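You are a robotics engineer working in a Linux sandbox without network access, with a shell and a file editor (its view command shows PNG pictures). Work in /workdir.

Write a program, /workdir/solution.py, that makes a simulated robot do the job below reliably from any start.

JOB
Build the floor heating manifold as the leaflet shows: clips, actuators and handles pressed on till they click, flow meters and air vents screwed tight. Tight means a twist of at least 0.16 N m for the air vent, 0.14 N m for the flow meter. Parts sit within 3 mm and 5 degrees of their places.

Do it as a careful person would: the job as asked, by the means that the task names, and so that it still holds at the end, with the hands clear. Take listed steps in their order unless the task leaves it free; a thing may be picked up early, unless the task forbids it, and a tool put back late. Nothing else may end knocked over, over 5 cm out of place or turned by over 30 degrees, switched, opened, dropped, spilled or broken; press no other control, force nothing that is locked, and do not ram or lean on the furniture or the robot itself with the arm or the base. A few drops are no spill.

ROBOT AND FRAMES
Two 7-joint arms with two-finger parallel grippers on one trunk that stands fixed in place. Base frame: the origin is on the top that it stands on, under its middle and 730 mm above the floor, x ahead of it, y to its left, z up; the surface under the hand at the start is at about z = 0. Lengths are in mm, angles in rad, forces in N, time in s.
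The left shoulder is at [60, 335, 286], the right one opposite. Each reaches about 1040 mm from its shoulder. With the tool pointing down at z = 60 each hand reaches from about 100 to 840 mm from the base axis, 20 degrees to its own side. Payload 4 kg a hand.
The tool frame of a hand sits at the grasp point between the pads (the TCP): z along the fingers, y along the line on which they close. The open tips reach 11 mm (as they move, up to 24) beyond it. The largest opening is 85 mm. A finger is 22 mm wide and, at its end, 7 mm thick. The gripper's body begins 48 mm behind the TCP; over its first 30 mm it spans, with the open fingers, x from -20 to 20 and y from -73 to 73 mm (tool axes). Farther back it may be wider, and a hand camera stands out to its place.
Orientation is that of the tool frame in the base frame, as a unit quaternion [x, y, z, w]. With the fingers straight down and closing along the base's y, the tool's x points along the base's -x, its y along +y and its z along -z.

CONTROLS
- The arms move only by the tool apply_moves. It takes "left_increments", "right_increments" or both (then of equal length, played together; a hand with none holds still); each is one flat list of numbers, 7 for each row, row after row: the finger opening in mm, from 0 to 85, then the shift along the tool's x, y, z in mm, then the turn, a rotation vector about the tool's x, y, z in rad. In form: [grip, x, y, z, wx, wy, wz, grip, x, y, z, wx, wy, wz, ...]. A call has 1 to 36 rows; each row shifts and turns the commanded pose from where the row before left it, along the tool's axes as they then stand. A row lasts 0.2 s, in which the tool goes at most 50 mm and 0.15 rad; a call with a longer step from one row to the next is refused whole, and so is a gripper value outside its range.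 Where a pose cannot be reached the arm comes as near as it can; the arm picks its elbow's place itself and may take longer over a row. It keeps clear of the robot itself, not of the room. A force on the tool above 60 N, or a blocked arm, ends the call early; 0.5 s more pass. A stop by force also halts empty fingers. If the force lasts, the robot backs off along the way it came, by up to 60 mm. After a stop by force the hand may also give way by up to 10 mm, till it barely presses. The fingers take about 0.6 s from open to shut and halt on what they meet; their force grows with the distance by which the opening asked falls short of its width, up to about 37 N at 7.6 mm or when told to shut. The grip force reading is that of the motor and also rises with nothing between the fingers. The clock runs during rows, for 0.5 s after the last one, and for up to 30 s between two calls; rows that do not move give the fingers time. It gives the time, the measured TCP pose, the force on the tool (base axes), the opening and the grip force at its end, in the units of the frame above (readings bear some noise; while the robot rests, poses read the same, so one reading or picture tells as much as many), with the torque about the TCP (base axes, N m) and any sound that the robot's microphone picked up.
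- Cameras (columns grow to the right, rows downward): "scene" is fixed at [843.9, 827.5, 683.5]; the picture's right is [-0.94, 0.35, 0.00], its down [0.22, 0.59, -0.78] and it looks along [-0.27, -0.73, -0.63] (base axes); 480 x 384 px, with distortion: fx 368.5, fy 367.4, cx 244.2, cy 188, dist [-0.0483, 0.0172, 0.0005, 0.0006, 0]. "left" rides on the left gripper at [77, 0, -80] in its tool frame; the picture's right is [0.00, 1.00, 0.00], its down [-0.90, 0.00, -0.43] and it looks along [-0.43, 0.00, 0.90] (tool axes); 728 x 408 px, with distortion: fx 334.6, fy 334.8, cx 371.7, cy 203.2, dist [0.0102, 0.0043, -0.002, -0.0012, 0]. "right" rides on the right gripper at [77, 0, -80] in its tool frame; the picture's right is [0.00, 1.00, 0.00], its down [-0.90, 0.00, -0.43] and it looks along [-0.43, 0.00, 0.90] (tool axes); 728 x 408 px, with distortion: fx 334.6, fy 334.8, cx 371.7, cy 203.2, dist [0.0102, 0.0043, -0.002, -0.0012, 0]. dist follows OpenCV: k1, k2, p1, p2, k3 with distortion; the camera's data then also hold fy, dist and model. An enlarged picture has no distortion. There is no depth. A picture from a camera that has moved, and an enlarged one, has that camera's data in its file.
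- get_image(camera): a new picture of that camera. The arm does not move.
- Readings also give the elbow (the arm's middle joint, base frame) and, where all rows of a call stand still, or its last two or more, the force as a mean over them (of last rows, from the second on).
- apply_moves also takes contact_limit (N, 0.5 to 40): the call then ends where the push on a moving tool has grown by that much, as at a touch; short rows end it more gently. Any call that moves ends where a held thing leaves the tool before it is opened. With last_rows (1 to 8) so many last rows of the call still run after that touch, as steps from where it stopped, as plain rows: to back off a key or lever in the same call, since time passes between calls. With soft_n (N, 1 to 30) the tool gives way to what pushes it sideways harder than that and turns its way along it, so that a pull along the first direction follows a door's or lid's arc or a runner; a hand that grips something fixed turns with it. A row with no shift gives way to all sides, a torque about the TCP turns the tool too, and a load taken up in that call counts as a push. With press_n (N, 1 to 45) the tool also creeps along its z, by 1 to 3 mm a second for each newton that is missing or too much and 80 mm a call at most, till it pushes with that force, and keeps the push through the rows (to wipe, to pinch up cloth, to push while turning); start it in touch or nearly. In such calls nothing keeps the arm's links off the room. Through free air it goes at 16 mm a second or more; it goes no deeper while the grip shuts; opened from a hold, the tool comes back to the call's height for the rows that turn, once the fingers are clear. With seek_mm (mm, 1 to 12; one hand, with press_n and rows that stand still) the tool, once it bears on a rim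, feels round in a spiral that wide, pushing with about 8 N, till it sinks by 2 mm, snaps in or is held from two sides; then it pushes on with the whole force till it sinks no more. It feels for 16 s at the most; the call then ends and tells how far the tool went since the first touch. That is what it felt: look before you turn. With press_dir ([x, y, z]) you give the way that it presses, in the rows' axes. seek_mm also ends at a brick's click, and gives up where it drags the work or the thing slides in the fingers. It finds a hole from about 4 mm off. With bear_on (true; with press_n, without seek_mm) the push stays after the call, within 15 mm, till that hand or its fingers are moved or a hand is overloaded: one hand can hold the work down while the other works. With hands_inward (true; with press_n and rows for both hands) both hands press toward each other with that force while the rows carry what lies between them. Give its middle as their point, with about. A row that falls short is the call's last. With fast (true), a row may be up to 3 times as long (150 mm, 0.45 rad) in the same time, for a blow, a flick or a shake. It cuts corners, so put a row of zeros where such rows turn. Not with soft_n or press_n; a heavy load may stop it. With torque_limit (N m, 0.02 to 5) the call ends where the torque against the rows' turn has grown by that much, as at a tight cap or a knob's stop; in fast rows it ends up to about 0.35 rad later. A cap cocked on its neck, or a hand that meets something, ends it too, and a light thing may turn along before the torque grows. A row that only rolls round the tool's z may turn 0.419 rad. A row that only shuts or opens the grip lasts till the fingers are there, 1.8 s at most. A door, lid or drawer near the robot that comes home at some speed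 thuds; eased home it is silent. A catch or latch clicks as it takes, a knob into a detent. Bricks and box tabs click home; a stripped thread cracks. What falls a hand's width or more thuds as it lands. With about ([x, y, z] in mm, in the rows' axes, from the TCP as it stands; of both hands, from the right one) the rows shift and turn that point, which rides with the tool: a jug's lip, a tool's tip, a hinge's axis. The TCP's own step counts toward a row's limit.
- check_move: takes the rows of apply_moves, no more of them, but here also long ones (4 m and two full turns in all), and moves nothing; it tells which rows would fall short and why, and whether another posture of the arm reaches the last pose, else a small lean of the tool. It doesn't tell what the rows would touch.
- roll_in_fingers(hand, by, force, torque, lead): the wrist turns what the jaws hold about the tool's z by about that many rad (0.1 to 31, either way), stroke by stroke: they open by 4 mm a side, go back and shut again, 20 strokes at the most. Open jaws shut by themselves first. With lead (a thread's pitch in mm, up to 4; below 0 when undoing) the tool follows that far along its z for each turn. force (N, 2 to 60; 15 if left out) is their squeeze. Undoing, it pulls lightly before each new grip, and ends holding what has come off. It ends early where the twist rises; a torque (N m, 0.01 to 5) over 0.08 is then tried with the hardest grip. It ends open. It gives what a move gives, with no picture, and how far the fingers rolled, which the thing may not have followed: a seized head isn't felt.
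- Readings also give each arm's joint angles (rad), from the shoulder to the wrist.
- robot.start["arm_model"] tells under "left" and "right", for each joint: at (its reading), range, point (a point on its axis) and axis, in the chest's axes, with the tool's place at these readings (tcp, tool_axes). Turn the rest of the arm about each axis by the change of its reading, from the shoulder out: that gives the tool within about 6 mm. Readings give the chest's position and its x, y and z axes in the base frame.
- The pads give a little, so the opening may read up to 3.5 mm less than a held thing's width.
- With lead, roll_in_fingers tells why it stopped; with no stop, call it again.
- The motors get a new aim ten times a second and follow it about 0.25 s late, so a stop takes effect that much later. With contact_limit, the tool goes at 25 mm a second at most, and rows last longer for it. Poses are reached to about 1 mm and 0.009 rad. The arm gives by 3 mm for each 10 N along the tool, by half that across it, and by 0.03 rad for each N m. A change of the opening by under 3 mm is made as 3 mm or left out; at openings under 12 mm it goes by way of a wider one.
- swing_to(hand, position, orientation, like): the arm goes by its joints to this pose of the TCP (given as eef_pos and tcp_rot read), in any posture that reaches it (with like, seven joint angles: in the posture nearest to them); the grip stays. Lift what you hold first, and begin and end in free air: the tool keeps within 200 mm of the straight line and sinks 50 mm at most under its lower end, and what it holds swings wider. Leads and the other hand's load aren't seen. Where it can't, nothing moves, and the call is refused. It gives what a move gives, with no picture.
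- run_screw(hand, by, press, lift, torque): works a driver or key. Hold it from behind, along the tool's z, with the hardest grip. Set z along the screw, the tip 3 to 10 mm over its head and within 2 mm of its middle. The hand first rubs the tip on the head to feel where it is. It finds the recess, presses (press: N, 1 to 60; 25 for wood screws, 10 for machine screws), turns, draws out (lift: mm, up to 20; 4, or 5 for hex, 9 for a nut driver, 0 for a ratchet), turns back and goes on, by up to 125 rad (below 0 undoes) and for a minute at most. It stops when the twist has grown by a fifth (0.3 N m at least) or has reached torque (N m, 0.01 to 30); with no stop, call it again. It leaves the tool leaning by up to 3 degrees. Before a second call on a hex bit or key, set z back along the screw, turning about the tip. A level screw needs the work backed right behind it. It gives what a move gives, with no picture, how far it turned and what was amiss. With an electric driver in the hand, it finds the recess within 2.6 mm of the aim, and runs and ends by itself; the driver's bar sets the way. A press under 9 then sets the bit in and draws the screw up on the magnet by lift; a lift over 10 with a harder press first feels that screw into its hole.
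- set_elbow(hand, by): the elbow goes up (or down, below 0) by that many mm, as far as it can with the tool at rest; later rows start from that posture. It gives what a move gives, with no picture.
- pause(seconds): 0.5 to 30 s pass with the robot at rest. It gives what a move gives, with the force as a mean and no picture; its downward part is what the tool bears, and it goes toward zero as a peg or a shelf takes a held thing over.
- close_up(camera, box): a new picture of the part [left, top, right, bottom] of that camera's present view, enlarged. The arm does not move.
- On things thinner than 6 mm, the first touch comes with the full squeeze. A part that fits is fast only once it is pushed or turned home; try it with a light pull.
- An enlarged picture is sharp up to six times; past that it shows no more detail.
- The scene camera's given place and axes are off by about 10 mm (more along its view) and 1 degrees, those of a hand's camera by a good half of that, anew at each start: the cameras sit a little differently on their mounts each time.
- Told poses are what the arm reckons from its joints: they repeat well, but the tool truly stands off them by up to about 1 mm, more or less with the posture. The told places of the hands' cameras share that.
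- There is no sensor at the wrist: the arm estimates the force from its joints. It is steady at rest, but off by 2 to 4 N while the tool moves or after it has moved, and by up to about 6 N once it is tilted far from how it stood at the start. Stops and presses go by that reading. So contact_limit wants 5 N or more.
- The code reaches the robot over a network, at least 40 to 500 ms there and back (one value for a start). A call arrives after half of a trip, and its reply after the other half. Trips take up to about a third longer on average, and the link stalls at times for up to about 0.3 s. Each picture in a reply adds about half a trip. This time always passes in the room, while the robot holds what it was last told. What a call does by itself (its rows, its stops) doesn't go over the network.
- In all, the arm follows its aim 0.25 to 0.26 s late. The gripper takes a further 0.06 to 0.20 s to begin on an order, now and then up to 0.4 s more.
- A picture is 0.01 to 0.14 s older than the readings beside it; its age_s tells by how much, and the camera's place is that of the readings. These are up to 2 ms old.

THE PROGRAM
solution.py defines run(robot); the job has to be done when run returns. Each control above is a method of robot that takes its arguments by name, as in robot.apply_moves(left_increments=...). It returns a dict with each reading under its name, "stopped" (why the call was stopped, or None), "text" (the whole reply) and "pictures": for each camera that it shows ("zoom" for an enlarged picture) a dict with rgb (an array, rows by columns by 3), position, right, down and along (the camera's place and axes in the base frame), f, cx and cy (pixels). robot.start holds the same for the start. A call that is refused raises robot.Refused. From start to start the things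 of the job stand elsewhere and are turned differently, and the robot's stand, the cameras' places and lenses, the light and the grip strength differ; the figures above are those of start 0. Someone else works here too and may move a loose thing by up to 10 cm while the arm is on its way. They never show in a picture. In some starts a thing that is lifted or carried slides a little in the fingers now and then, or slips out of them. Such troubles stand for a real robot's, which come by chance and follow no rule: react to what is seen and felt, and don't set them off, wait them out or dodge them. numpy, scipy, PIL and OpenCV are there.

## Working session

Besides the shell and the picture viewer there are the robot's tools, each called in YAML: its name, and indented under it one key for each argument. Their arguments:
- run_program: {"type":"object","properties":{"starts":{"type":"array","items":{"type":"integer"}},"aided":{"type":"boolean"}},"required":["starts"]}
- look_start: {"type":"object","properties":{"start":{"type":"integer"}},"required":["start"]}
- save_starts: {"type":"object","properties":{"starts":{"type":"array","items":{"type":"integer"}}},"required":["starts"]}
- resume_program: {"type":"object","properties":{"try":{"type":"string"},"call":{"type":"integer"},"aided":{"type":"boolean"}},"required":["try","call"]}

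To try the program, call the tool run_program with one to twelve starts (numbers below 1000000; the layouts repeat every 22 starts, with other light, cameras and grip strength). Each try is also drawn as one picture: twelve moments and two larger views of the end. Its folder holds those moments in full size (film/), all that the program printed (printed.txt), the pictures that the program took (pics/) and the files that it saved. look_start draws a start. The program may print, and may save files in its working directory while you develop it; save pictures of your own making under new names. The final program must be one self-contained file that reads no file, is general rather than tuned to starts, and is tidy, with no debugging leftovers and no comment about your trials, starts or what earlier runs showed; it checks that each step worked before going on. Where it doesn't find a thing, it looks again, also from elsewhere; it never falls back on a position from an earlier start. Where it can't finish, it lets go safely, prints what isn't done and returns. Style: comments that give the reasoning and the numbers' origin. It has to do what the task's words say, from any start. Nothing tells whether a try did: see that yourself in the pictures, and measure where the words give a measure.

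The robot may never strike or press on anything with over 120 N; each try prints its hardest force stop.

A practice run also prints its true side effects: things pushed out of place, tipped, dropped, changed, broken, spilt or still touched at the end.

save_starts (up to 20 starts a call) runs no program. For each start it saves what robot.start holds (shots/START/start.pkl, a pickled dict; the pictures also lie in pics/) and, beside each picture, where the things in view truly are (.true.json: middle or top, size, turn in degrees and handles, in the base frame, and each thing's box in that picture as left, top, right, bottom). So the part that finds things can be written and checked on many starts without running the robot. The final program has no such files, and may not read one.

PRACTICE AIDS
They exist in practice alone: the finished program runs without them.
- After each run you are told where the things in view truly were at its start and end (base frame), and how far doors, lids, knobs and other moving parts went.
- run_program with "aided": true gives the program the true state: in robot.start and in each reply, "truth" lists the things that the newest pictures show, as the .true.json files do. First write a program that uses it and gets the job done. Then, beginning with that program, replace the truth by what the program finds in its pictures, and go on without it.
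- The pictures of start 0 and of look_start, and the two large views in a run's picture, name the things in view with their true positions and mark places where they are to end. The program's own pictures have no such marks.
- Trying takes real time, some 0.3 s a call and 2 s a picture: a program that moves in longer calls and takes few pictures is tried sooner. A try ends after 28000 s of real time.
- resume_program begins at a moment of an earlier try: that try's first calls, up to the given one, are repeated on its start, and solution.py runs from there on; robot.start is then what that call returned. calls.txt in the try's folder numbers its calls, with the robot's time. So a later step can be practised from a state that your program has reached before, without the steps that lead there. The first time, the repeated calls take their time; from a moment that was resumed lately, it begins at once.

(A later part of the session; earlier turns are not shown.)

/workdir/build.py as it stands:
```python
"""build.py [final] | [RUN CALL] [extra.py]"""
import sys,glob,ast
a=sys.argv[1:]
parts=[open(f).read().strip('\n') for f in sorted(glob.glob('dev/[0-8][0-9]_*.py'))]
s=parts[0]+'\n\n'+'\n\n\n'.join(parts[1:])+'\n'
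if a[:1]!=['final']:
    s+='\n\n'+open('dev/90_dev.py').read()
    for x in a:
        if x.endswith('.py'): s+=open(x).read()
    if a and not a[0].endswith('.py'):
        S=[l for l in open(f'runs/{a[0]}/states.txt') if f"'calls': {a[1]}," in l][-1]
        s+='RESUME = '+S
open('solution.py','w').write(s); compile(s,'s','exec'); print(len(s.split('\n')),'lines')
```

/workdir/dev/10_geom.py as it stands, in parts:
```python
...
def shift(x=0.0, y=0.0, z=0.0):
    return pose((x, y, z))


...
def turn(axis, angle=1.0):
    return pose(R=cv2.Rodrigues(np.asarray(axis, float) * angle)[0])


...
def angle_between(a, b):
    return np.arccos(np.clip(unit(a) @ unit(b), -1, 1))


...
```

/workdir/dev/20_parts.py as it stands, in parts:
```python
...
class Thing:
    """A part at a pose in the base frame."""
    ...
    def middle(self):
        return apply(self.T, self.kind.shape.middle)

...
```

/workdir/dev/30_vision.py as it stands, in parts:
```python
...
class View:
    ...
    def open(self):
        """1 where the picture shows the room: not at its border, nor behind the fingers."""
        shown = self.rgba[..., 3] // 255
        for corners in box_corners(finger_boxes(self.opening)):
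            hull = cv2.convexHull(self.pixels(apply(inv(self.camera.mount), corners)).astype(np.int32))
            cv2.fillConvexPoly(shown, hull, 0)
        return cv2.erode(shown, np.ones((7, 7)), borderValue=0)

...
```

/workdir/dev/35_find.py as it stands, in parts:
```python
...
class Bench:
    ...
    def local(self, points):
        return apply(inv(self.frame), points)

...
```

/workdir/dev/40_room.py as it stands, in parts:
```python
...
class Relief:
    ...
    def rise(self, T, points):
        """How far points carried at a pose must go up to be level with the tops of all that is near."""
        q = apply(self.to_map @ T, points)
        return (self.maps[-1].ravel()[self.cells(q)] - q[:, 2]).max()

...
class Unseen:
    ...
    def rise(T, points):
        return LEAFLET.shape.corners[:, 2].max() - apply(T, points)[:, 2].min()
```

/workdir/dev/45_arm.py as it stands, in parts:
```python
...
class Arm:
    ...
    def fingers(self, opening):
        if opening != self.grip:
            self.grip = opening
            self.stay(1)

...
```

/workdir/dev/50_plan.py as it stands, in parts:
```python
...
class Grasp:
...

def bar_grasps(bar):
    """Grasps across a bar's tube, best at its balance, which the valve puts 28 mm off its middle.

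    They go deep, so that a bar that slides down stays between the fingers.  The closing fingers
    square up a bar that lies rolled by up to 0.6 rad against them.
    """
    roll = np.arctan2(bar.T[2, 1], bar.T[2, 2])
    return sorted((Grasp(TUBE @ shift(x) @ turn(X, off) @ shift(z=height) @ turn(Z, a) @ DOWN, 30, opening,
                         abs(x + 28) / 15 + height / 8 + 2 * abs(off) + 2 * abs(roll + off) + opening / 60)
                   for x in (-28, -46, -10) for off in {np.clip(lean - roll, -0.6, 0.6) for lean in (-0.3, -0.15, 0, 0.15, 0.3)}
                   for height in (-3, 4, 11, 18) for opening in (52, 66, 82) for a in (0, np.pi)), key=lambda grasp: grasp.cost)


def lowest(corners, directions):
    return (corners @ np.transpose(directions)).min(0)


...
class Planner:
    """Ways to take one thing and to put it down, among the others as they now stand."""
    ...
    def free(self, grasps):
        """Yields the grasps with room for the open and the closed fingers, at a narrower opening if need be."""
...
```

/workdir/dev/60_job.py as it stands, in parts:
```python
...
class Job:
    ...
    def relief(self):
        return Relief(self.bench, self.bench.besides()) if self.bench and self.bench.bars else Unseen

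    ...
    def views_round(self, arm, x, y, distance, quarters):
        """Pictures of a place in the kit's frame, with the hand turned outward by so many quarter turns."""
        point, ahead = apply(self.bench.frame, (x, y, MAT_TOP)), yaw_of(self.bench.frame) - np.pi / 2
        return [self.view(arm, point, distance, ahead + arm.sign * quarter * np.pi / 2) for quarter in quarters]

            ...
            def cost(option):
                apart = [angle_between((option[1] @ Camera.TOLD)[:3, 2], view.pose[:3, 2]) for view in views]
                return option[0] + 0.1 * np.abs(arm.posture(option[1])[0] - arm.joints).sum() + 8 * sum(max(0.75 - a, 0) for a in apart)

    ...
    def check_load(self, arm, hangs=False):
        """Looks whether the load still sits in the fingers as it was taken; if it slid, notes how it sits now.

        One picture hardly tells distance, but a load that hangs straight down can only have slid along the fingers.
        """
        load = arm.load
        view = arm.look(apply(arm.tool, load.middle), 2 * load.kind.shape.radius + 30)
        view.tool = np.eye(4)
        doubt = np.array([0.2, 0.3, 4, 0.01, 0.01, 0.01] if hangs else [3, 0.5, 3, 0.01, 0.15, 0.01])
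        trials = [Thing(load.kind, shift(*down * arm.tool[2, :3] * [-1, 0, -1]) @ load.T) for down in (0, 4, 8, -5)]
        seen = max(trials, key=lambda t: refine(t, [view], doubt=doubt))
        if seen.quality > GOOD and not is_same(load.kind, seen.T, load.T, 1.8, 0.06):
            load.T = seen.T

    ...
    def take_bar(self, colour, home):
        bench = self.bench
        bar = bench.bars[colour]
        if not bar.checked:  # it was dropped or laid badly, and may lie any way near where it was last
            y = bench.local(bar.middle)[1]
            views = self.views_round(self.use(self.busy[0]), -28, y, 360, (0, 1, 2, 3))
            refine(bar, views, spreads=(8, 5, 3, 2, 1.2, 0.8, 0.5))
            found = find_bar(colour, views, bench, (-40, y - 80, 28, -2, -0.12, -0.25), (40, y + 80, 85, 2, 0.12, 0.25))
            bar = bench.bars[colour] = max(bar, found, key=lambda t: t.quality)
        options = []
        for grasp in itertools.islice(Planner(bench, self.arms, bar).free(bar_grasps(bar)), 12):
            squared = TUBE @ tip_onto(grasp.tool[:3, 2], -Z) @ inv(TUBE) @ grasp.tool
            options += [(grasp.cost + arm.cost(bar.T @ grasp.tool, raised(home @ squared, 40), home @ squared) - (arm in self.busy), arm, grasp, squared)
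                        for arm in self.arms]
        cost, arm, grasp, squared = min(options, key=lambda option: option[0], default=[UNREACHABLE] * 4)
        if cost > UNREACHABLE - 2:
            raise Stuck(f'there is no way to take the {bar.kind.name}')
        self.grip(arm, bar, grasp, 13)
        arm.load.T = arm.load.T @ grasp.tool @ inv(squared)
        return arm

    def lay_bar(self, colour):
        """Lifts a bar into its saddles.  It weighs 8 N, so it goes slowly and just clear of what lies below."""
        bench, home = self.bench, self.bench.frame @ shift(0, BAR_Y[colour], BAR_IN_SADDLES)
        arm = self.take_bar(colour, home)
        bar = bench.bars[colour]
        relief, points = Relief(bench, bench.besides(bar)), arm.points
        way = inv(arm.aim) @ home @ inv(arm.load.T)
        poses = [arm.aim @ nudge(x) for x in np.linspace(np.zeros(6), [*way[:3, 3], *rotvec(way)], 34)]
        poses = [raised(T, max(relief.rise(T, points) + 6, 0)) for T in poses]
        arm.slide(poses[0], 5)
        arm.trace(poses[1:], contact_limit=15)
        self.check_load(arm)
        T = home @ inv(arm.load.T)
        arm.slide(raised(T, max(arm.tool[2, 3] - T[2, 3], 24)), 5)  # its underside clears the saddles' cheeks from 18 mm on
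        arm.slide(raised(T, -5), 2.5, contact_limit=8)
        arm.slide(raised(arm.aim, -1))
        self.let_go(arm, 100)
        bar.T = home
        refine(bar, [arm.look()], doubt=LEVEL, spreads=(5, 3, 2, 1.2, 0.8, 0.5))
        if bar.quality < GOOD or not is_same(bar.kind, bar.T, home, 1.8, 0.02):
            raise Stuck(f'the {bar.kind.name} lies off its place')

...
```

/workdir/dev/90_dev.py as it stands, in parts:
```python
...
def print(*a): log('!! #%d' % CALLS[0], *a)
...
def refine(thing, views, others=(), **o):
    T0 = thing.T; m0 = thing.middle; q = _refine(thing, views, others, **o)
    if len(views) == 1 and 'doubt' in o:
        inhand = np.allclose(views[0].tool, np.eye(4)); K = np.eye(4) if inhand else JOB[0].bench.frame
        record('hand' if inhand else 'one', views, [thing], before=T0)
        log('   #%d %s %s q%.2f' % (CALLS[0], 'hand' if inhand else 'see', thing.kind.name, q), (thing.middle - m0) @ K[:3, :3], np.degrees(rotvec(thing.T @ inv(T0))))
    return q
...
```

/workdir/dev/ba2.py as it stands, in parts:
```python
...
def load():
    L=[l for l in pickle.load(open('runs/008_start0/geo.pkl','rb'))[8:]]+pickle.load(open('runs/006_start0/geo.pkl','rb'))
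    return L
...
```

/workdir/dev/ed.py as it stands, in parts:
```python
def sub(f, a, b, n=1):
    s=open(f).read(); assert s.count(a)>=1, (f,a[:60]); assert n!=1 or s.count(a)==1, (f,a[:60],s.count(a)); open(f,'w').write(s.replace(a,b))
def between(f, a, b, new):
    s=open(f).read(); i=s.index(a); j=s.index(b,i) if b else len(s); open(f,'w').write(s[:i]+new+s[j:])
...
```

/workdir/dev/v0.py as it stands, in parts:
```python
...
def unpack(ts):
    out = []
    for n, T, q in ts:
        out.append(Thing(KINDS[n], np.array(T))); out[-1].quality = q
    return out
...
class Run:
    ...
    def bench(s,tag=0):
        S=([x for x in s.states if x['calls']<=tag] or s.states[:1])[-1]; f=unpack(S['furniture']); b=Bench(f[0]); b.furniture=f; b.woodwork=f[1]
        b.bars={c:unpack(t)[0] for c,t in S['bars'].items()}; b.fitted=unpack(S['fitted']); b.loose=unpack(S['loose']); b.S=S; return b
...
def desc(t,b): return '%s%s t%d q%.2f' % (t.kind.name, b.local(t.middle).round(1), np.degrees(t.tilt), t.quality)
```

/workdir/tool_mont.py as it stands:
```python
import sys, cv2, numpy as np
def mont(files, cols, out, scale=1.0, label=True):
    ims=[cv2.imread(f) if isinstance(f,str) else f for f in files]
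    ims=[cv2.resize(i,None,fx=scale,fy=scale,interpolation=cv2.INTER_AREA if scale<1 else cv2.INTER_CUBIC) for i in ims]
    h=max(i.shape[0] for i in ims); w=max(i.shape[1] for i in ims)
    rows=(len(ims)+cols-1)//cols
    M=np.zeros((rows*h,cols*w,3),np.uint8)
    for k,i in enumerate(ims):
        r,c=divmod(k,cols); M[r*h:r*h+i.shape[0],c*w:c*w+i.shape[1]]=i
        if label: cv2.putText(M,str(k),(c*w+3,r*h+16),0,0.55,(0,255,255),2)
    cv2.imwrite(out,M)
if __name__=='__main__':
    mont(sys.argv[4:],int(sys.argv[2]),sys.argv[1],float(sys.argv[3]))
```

View /workdir/runs/021_start11/film.png

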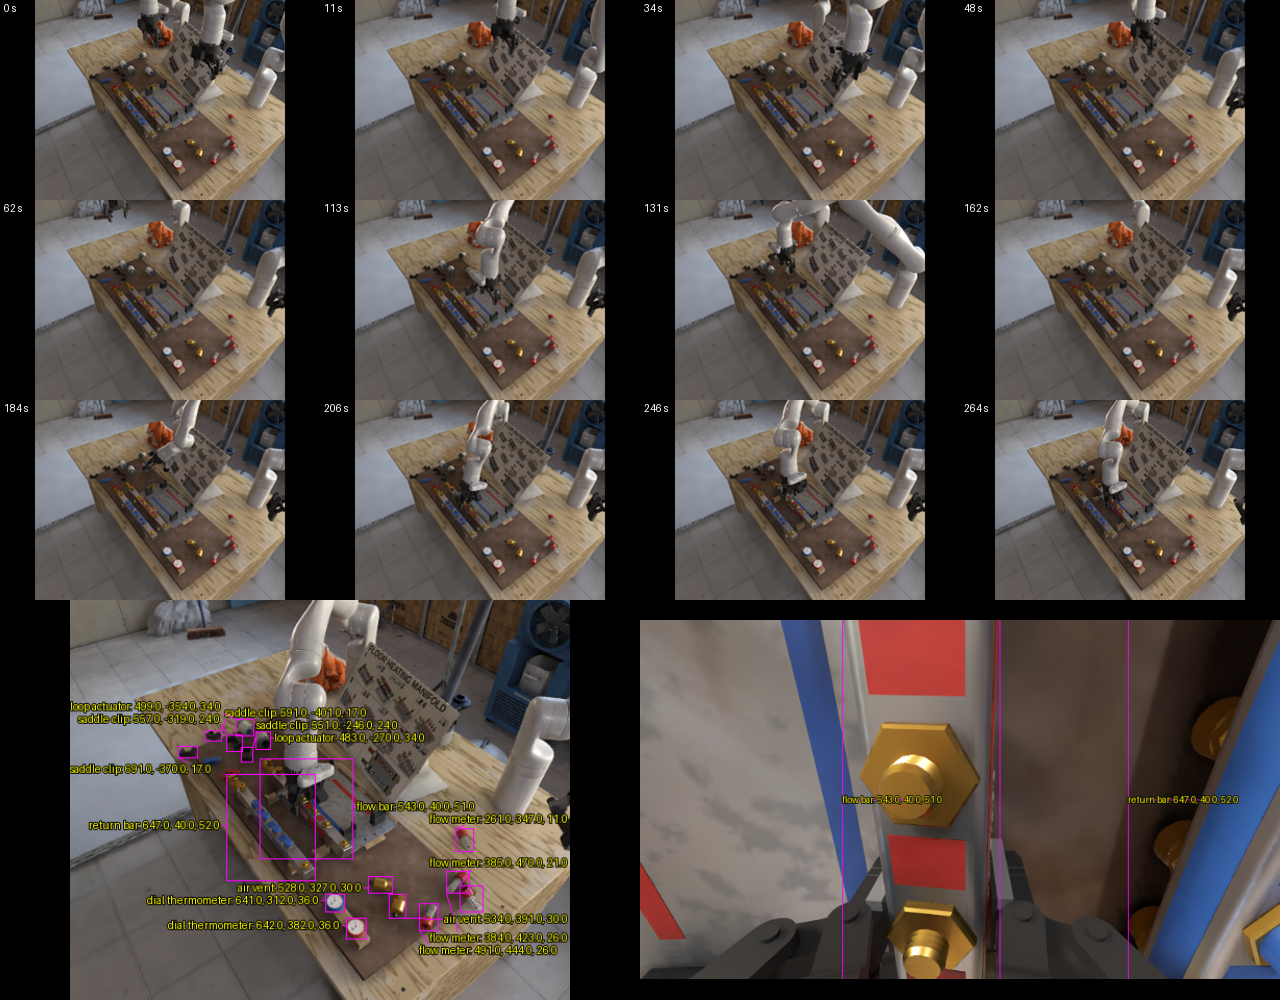

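```bash
cd /workdir; cat > solution.py <<'E'
import numpy as np
def run(robot):
    def show(t, r):
        print(t, r['right_eef_pos'], r['right_tcp_rot'], r['right_contact_force'], r['right_ft_torque'], r['right_opening'], (r['stopped'] or '')[:60])
        return r
    def mv(t, rows, g=0, **k):
        return show(t, robot.apply_moves(right_increments=[float(x) for row in rows for x in (g, *row)], **k))
    for sgn in (1, -1):
        mv('roll%+d' % sgn, [(0, 0, 0, 0.05 * sgn, 0, 0)] * 4)
        r = mv('lift', [(0, 0, -3, 0, 0, 0)] * 4)
        if r['right_eef_pos'][2] > 53: break
        mv('down', [(0, 0, 3, 0, 0, 0)] * 4)
        mv('back', [(0, 0, 0, -0.05 * sgn, 0, 0)] * 4)
    else:
        for sgn in (1, -1):
            r = mv('side%+d' % sgn, [(0, 2 * sgn, -2, 0, 0, 0)] * 4)
            if r['right_eef_pos'][2] > 51: break
            mv('back', [(0, -2 * sgn, 2, 0, 0, 0)] * 4)
    r = mv('lift', [(0, 0, -3, 0, 0, 0)] * 4)
E
```

```text
(no output)
```

resume_program:
  try: "020_start11"
  call: 96
  aided: true

```text
start 11: the program ran to its end; ended at 274 s after 13 calls; force stops 0; side effects: mf bar red is still touched; picture: runs/022_start11/film.png
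truly, at the start (base frame, mm): flow bar middle [582.0, 40.0, 52.0], turned 90.0 degrees; dial thermometer middle [642.0, 383.0, 36.0], turned 90.0 degrees; return bar middle [648.0, 40.0, 52.0], turned 90.0 degrees; dial thermometer middle [642.0, 313.0, 36.0], turned 90.0 degrees; saddle clip middle [552.0, -245.0, 24.0], turned 146.0 degrees; saddle clip middle [692.0, -370.0, 17.0], turned -51.0 degrees; saddle clip middle [558.0, -318.0, 24.0], turned -179.0 degrees; saddle clip middle [592.0, -400.0, 17.0], turned -79.0 degrees; flow meter middle [386.0, 470.0, 21.0], turned 124.0 degrees; flow meter middle [385.0, 423.0, 26.0], turned 49.0 degrees; flow meter middle [261.0, 347.0, 11.0], turned 161.0 degrees; flow meter middle [492.0, 445.0, 26.0], turned 136.0 degrees; air vent middle [528.0, 328.0, 30.0], turned -140.0 degrees; air vent middle [534.0, 391.0, 30.0], turned 119.0 degrees; loop actuator middle [500.0, -354.0, 34.0], turned -180.0 degrees; loop actuator middle [484.0, -269.0, 34.0], turned 170.0 degrees
truly, at the end (base frame, mm): flow bar middle [544.0, 40.0, 51.0], turned 90.0 degrees; dial thermometer middle [642.0, 383.0, 36.0], turned 90.0 degrees; return bar middle [648.0, 40.0, 52.0], turned 90.0 degrees; dial thermometer middle [642.0, 313.0, 36.0], turned 90.0 degrees; saddle clip middle [552.0, -245.0, 24.0], turned 146.0 degrees; saddle clip middle [692.0, -370.0, 17.0], turned -51.0 degrees; saddle clip middle [558.0, -318.0, 24.0], turned -179.0 degrees; saddle clip middle [592.0, -400.0, 17.0], turned -79.0 degrees; flow meter middle [386.0, 470.0, 21.0], turned 124.0 degrees; flow meter middle [385.0, 423.0, 26.0], turned 49.0 degrees; flow meter middle [261.0, 347.0, 11.0], turned 161.0 degrees; flow meter middle [492.0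, 445.0, 26.0], turned 137.0 degrees; air vent middle [528.0, 328.0, 30.0], turned -140.0 degrees; air vent middle [534.0, 391.0, 30.0], turned 119.0 degrees; loop actuator middle [500.0, -354.0, 34.0], turned -180.0 degrees; loop actuator middle [484.0, -269.0, 34.0], turned 170.0 degrees
roll+1 [544.5, 39.6, 46.7] [0.707, 0.704, -0.047, -0.047] [-3.9, -4.4, 0.8] [-0.13, -2.02, -0.3] 36.5 
lift [544.7, 39.6, 47.0] [0.706, 0.704, -0.055, -0.054] [-1.6, 0.8, -18.9] [-0.15, -1.75, -0.24] 36.8 
down [544.7, 39.6, 47.2] [0.706, 0.704, -0.054, -0.054] [-5.2, -3.4, -0.3] [-0.2, -1.5, -0.26] 36.8 
back [544.8, 39.5, 46.1] [0.708, 0.706, 0.003, 0.001] [0.8, -2.4, 0.7] [-0.05, -0.05, 0.01] 33.9 
roll-1 [543.6, 39.6, 46.8] [0.704, 0.703, 0.07, 0.068] [-0.9, -1.7, 1.0] [-0.13, 0.06, 0.03] 29.4 
lift [542.9, 40.1, 48.4] [0.706, 0.701, 0.068, 0.075] [8.9, 4.3, -16.6] [-0.27, -0.13, -0.26] 29.4 
down [543.6, 39.6, 46.8] [0.705, 0.702, 0.071, 0.069] [0.2, -1.0, 0.4] [-0.11, 0.05, -0.05] 29.4 
back [545.0, 39.7, 45.9] [0.707, 0.706, 0.018, 0.017] [0.9, 0.0, -2.9] [-0.28, -1.52, 0.12] 32.3 
side+1 [544.9, 39.7, 45.8] [0.707, 0.707, 0.012, 0.014] [-8.1, -1.1, -10.0] [-0.18, -1.7, -0.11] 32.6 
back [545.0, 39.7, 45.7] [0.707, 0.707, 0.014, 0.014] [1.7, 0.4, -2.0] [-0.38, -1.25, 0.03] 32.6 
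side-1 [544.9, 39.7, 45.8] [0.707, 0.707, 0.014, 0.014] [20.8, 7.6, -18.7] [-0.31, -1.03, 0.19] 32.6 
back [544.9, 39.7, 45.8] [0.707, 0.707, 0.014, 0.014] [2.4, 0.8, -1.4] [-0.38, -1.24, 0.02] 32.6 
lift [544.8, 39.7, 45.9] [0.707, 0.707, 0.012, 0.012] [9.7, 6.4, -20.5] [-0.19, -1.32, 0.02] 32.6
```

```bash
cd /workdir; cat > solution.py <<'E'
import numpy as np
def run(robot):
    def show(t, r):
        print(t, r['right_eef_pos'], r['right_tcp_rot'], r['right_contact_force'], r['right_ft_torque'], r['right_opening'], (r['stopped'] or '')[:60])
        return r
    def mv(t, rows, g=0, **k):
        return show(t, robot.apply_moves(right_increments=[float(x) for row in rows for x in (g, *row)], **k))
    mv('roll', [(0, 0, 0, -0.045, 0, 0)] * 4)
    for i in range(4):
        r = mv('lift', [(0, 0, -3, 0, 0, 0)] * 2)
    mv('roll', [(0, 0, 0, -0.04, 0, 0)] * 2)
    mv('roll', [(0, 0, 0, -0.04, 0, 0)] * 2)
    mv('roll', [(0, 0, 0, 0.04, 0, 0)] * 4)
    mv('pitch', [(0, 0, 0, 0, 0.02, 0)] * 4)
    mv('pitch', [(0, 0, 0, 0, -0.04, 0)] * 4)
    robot.get_image(camera='right'); robot.close_up(camera='scene', box=[170, 170, 290, 266])
E
```

```text
(no output)
```

resume_program:
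  try: "020_start11"
  call: 96
  aided: true

```text
start 11: the program ran to its end; ended at 267 s after 12 calls; force stops 0; side effects: mf bar red is still touched; picture: runs/023_start11/film.png
truly, at the start (base frame, mm): flow bar middle [582.0, 40.0, 52.0], turned 90.0 degrees; dial thermometer middle [642.0, 383.0, 36.0], turned 90.0 degrees; return bar middle [648.0, 40.0, 52.0], turned 90.0 degrees; dial thermometer middle [642.0, 313.0, 36.0], turned 90.0 degrees; saddle clip middle [552.0, -245.0, 24.0], turned 146.0 degrees; saddle clip middle [692.0, -370.0, 17.0], turned -51.0 degrees; saddle clip middle [558.0, -318.0, 24.0], turned -179.0 degrees; saddle clip middle [592.0, -400.0, 17.0], turned -79.0 degrees; flow meter middle [386.0, 470.0, 21.0], turned 124.0 degrees; flow meter middle [385.0, 423.0, 26.0], turned 49.0 degrees; flow meter middle [261.0, 347.0, 11.0], turned 161.0 degrees; flow meter middle [492.0, 445.0, 26.0], turned 136.0 degrees; air vent middle [528.0, 328.0, 30.0], turned -140.0 degrees; air vent middle [534.0, 391.0, 30.0], turned 119.0 degrees; loop actuator middle [500.0, -354.0, 34.0], turned -180.0 degrees; loop actuator middle [484.0, -269.0, 34.0], turned 170.0 degrees
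truly, at the end (base frame, mm): flow bar middle [539.0, 41.0, 71.0], turned 88.0 degrees; dial thermometer middle [642.0, 383.0, 36.0], turned 90.0 degrees; return bar middle [648.0, 40.0, 52.0], turned 90.0 degrees; dial thermometer middle [642.0, 313.0, 36.0], turned 90.0 degrees; saddle clip middle [552.0, -245.0, 24.0], turned 147.0 degrees; saddle clip middle [692.0, -370.0, 17.0], turned -51.0 degrees; saddle clip middle [558.0, -318.0, 24.0], turned -179.0 degrees; saddle clip middle [592.0, -400.0, 17.0], turned -79.0 degrees; flow meter middle [386.0, 470.0, 21.0], turned 124.0 degrees; flow meter middle [385.0, 423.0, 26.0], turned 49.0 degrees; flow meter middle [261.0, 347.0, 11.0], turned 161.0 degrees; flow meter middle [492.0, 445.0, 26.0], turned 137.0 degrees; air vent middle [528.0, 328.0, 30.0], turned -140.0 degrees; air vent middle [534.0, 391.0, 30.0], turned 119.0 degrees; loop actuator middle [500.0, -354.0, 34.0], turned -180.0 degrees; loop actuator middle [484.0, -269.0, 34.0], turned 170.0 degrees
roll [543.9, 39.5, 46.6] [0.706, 0.703, 0.066, 0.064] [2.7, -0.8, 0.4] [-0.2, 0.1, -0.28] 29.4 
lift [543.8, 39.5, 46.7] [0.706, 0.702, 0.066, 0.064] [6.2, 1.7, -8.1] [-0.11, -0.05, -0.22] 29.4 
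lift [543.6, 39.6, 47.1] [0.707, 0.702, 0.065, 0.067] [11.0, 5.5, -16.8] [-0.14, -0.24, -0.14] 29.4 
lift [543.0, 40.1, 49.6] [0.706, 0.702, 0.064, 0.069] [15.6, 7.0, -25.2] [-0.22, -0.22, -0.25] 29.4 
lift [538.0, 38.4, 64.7] [0.705, 0.703, 0.061, 0.064] [2.3, -0.2, -6.5] [-0.05, 0.37, 0.08] 29.4 
roll [539.7, 40.1, 68.6] [0.703, 0.699, 0.092, 0.091] [0.5, -0.4, -6.0] [-0.08, 0.01, -0.02] 29.4 
roll [540.1, 39.7, 68.2] [0.699, 0.695, 0.118, 0.119] [0.9, 0.6, -5.2] [-0.06, 0.19, 0.09] 29.4 
roll [539.3, 40.4, 67.6] [0.706, 0.703, 0.065, 0.061] [0.8, 0.7, -6.1] [-0.09, 0.06, 0.01] 29.4 
pitch [539.8, 39.9, 68.5] [0.704, 0.703, 0.09, 0.035] [1.0, 0.5, -5.2] [-0.04, 0.19, 0.14] 29.4 
pitch [539.5, 39.8, 67.8] [0.708, 0.699, 0.036, 0.091] [0.5, 0.2, -4.9] [0.05, 0.24, -0.08] 29.4
```

```bash
cd /workdir; cat dev/ed.py; python3 - <<'E'
exec(open('dev/ed.py').read())
between(P, 'def bar_grasps(bar):', 'def lowest(', '''def bar_grasps(bar):
    """Grasps across a bar's tube, best at its balance, which the valve puts 28 mm off its middle.

    They are best deep, so that a bar that slides down stays between the fingers, and square to the
    tube; but the closing fingers square up a bar that lies rolled by up to 0.6 rad against them.
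    """
    roll = np.arctan2(bar.T[2, 1], bar.T[2, 2])
    return sorted((Grasp(TUBE @ shift(x) @ turn(X, off) @ shift(z=height) @ turn(Z, a) @ DOWN, 30, opening,
                         abs(x + 28) / 15 + height / 20 + 5 * abs(off) + 2 * abs(roll + off) + opening / 60)
                   for x in (-28, -46, -10) for off in np.arange(-4, 5) * 0.15 if abs(roll + off) < 0.9
                   for height in (-3, 3, 9, 14, 19) for opening in (52, 66, 82) for a in (0, np.pi)), key=lambda grasp: grasp.cost)


''')
sub(J, "views = self.views_round(self.use(self.busy[0]), -28, y, 360, (0, 1, 2, 3))", "self.use(self.busy[0]).fingers(85)\n            views = self.views_round(self.busy[0], -28, y, 360, (0, 1, 2, 3))")
sub(J, "max(relief.rise(T, points) + 6, 0)) for T in poses]", "max(relief.rise(T, points) + 14, 0)) for T in poses]")
sub(J, """        trials = [Thing(load.kind, shift(*down * arm.tool[2, :3] * [-1, 0, -1]) @ load.T) for down in (0, 4, 8, -5)]
        seen = max(trials, key=lambda t: refine(t, [view], doubt=doubt))
""", """        trials = [Thing(load.kind, shift(*down * arm.tool[2, :3] * [-1, 0, -1]) @ load.T) for down in (0, 4, 8, -5)]
        seen = max(trials, key=lambda t: refine(t, [view], doubt=doubt) - 0.01 * np.linalg.norm(t.middle - load.middle))
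""")
E
sed -n '/def bar_grasps/,/def lowest/p' dev/50_plan.py | tail -8
cat > dev/t15.py <<'E'
exec(open('dev/v0.py').read())
class FR:
    def __init__(s):
        s.start=pickle.load(open(sorted(glob.glob('shots/*/start.pkl'))[0],'rb'))
arms=[Arm(FR(),s) for s in ('left','right')]
for name,tag in (('020_start10',60),('020_start10',87),('020_start11',91),('020_start13',113),('020_start19',106),('020_start16',None),('020_start14',None),('020_start15',None),('020_start17',None),('020_start18',None)):
    r=Run(name)
    fs=[f for f in r.fits if f['what']=='update' and len(f['things'])==1 and 'bar' in f['things'][0][0]]
    f=[f for f in fs if tag is None or max(f['tags'])<=tag+1][-1]
    b=r.bench(max(f['tags'])); bar=unpack(f['things'])[0]
    if tag==60: bar=b.bars['red']
    b.bars[bar.kind.colour]=bar
    t=time.time(); gs=list(itertools.islice(Planner(b,arms,bar).free(bar_grasps(bar)),12))
    print(name,desc(bar,b),'%.1fs'%(time.time()-t))
    for g in gs[:3]:
        T=bar.T@g.tool; print('    c%.2f op %d'%(g.cost,g.opening),'lean %d off %d'%(np.degrees(angle_between(T[:3,2],-Z)),np.degrees(angle_between(g.tool[:3,2],-Z))),b.local(T[:3,3]), ['%.1f'%a.cost(T) for a in arms])
E
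OMP_NUM_THREADS=1 python3 dev/t15.py
```

```text
def sub(f, a, b, n=1):
    s=open(f).read(); assert s.count(a)>=1, (f,a[:60]); assert n!=1 or s.count(a)==1, (f,a[:60],s.count(a)); open(f,'w').write(s.replace(a,b))
def between(f, a, b, new):
    s=open(f).read(); i=s.index(a); j=s.index(b,i) if b else len(s); open(f,'w').write(s[:i]+new+s[j:])
PA,V,F,RO,A,P,J,D=('dev/%s.py'%n for n in '20_parts 30_vision 35_find 40_room 45_arm 50_plan 60_job 90_dev'.split())
    roll = np.arctan2(bar.T[2, 1], bar.T[2, 2])
    return sorted((Grasp(TUBE @ shift(x) @ turn(X, off) @ shift(z=height) @ turn(Z, a) @ DOWN, 30, opening,
                         abs(x + 28) / 15 + height / 20 + 5 * abs(off) + 2 * abs(roll + off) + opening / 60)
                   for x in (-28, -46, -10) for off in np.arange(-4, 5) * 0.15 if abs(roll + off) < 0.9
                   for height in (-3, 3, 9, 14, 19) for opening in (52, 66, 82) for a in (0, np.pi)), key=lambda grasp: grasp.cost)


def lowest(corners, directions):
020_start10 flow bar[ -28.5 -128.1   52. ] t0 q0.59 0.2s
    c2.12 op 52 lean 0 off 0 [ -28.03 -128.07   69.94] ['0.0', '0.0']
    c2.12 op 52 lean 0 off 0 [ -28.03 -128.07   69.94] ['0.0', '0.0']
    c2.62 op 52 lean 8 off 8 [ -28.03 -125.97   64.78] ['0.0', '0.0']
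020_start10 flow bar[ -28.7 -136.2   56.3] t61 q0.55 0.2s
020_start11 flow bar[-29.1 -89.8  49.8] t10 q0.57 0.2s
    c1.91 op 66 lean 10 off 0 [-28.64 -89.45  51.67] ['0.0', '0.0']
    c1.91 op 66 lean 10 off 0 [-28.64 -89.45  51.67] ['0.0', '0.0']
    c1.91 op 66 lean 10 off 0 [-28.64 -88.38  57.58] ['0.0', '0.0']
020_start13 flow bar[-23.7 -12.8  35.9] t88 q0.50 0.2s
020_start19 return bar[ -27.7 -159.6   53.2] t40 q0.55 0.2s
    c3.99 op 82 lean 32 off 8 [ -27.24 -155.46   60.01] ['0.0', '0.3']
    c3.99 op 82 lean 32 off 8 [ -27.24 -155.46   60.01] ['0.4', '0.0']
    c4.04 op 82 lean 40 off 0 [ -27.24 -147.83   66.77] ['0.0', '0.0']
020_start16 return bar[ -28.5 -126.9   51.7] t0 q0.56 0.2s
    c0.73 op 52 lean 0 off 0 [ -27.97 -126.85   47.7 ] ['0.0', '0.0']
    c0.73 op 52 lean 0 off 0 [ -27.97 -126.85   47.7 ] ['0.0', '0.0']
    c0.96 op 66 lean 0 off 0 [ -27.97 -126.85   47.7 ] ['0.0', '0.0']
020_start14 flow bar[-29.2 -47.4  62.7] t0 q0.55 0.2s
    c0.74 op 52 lean 0 off 0 [-28.65 -47.41  58.66] ['0.0', '0.0']
    c0.74 op 52 lean 0 off 0 [-28.65 -47.41  58.66] ['0.0', '0.0']
    c0.97 op 66 lean 0 off 0 [-28.65 -47.41  58.66] ['0.0', '0.0']
020_start15 return bar[ -28.1 -127.8   52. ] t0 q0.60 0.3s
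    c0.72 op 52 lean 0 off 0 [ -27.62 -127.79   47.99] ['0.0', '0.0']
    c0.72 op 52 lean 0 off 0 [ -27.62 -127.79   47.99] ['0.0', '0.0']
    c0.95 op 66 lean 0 off 0 [ -27.62 -127.79   47.99] ['0.0', '0.0']
020_start17 return bar[ -29.9 -159.9   53.7] t41 q0.57 0.3s
    c3.77 op 82 lean 41 off 0 [ -29.42 -147.93   67.1 ] ['0.0', '0.0']
    c3.77 op 82 lean 41 off 0 [ -29.42 -147.93   67.1 ] ['0.0', '0.0']
    c3.97 op 82 lean 33 off 8 [ -29.42 -152.92   64.64] ['0.0', '0.4']
020_start18 return bar[ -28.4 -161.4   52.9] t45 q0.60 0.2s
    c4.62 op 82 lean 11 off 34 [ -27.93 -160.03   49.27] ['101.7', '0.0']
    c4.62 op 82 lean 11 off 34 [ -27.93 -160.03   49.27] ['101.7', '0.0']
    c4.62 op 82 lean 28 off 17 [ -27.94 -164.97   60.1 ] ['102.1', '102.3']
```

```bash
cd /workdir; sed -i 's/for height in (-3, 3, 9, 14, 19)/for height in (-3, 3, 9, 15, 20)/' dev/50_plan.py; OMP_NUM_THREADS=1 python3 dev/t15.py | head -3; python3 build.py
```

```text
020_start10 flow bar[ -28.5 -128.1   52. ] t0 q0.59 0.3s
    c2.17 op 52 lean 0 off 0 [ -28.03 -128.07   70.94] ['0.0', '0.0']
    c2.17 op 52 lean 0 off 0 [ -28.03 -128.07   70.94] ['0.0', '0.0']
2100 lines
```

```bash
cd /workdir; sed -i 's/for height in (-3, 3, 9, 15, 20)/for height in (-3, 3, 10, 17, 21)/' dev/50_plan.py; OMP_NUM_THREADS=1 python3 dev/t15.py | head -3; python3 build.py
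```

```text
020_start10 flow bar[ -28.5 -128.1   52. ] t0 q0.59 0.3s
    c1.92 op 52 lean 0 off 0 [ -28.03 -128.07   71.94] ['0.0', '0.0']
    c1.92 op 52 lean 0 off 0 [ -28.03 -128.07   71.94] ['0.0', '0.0']
2100 lines
```

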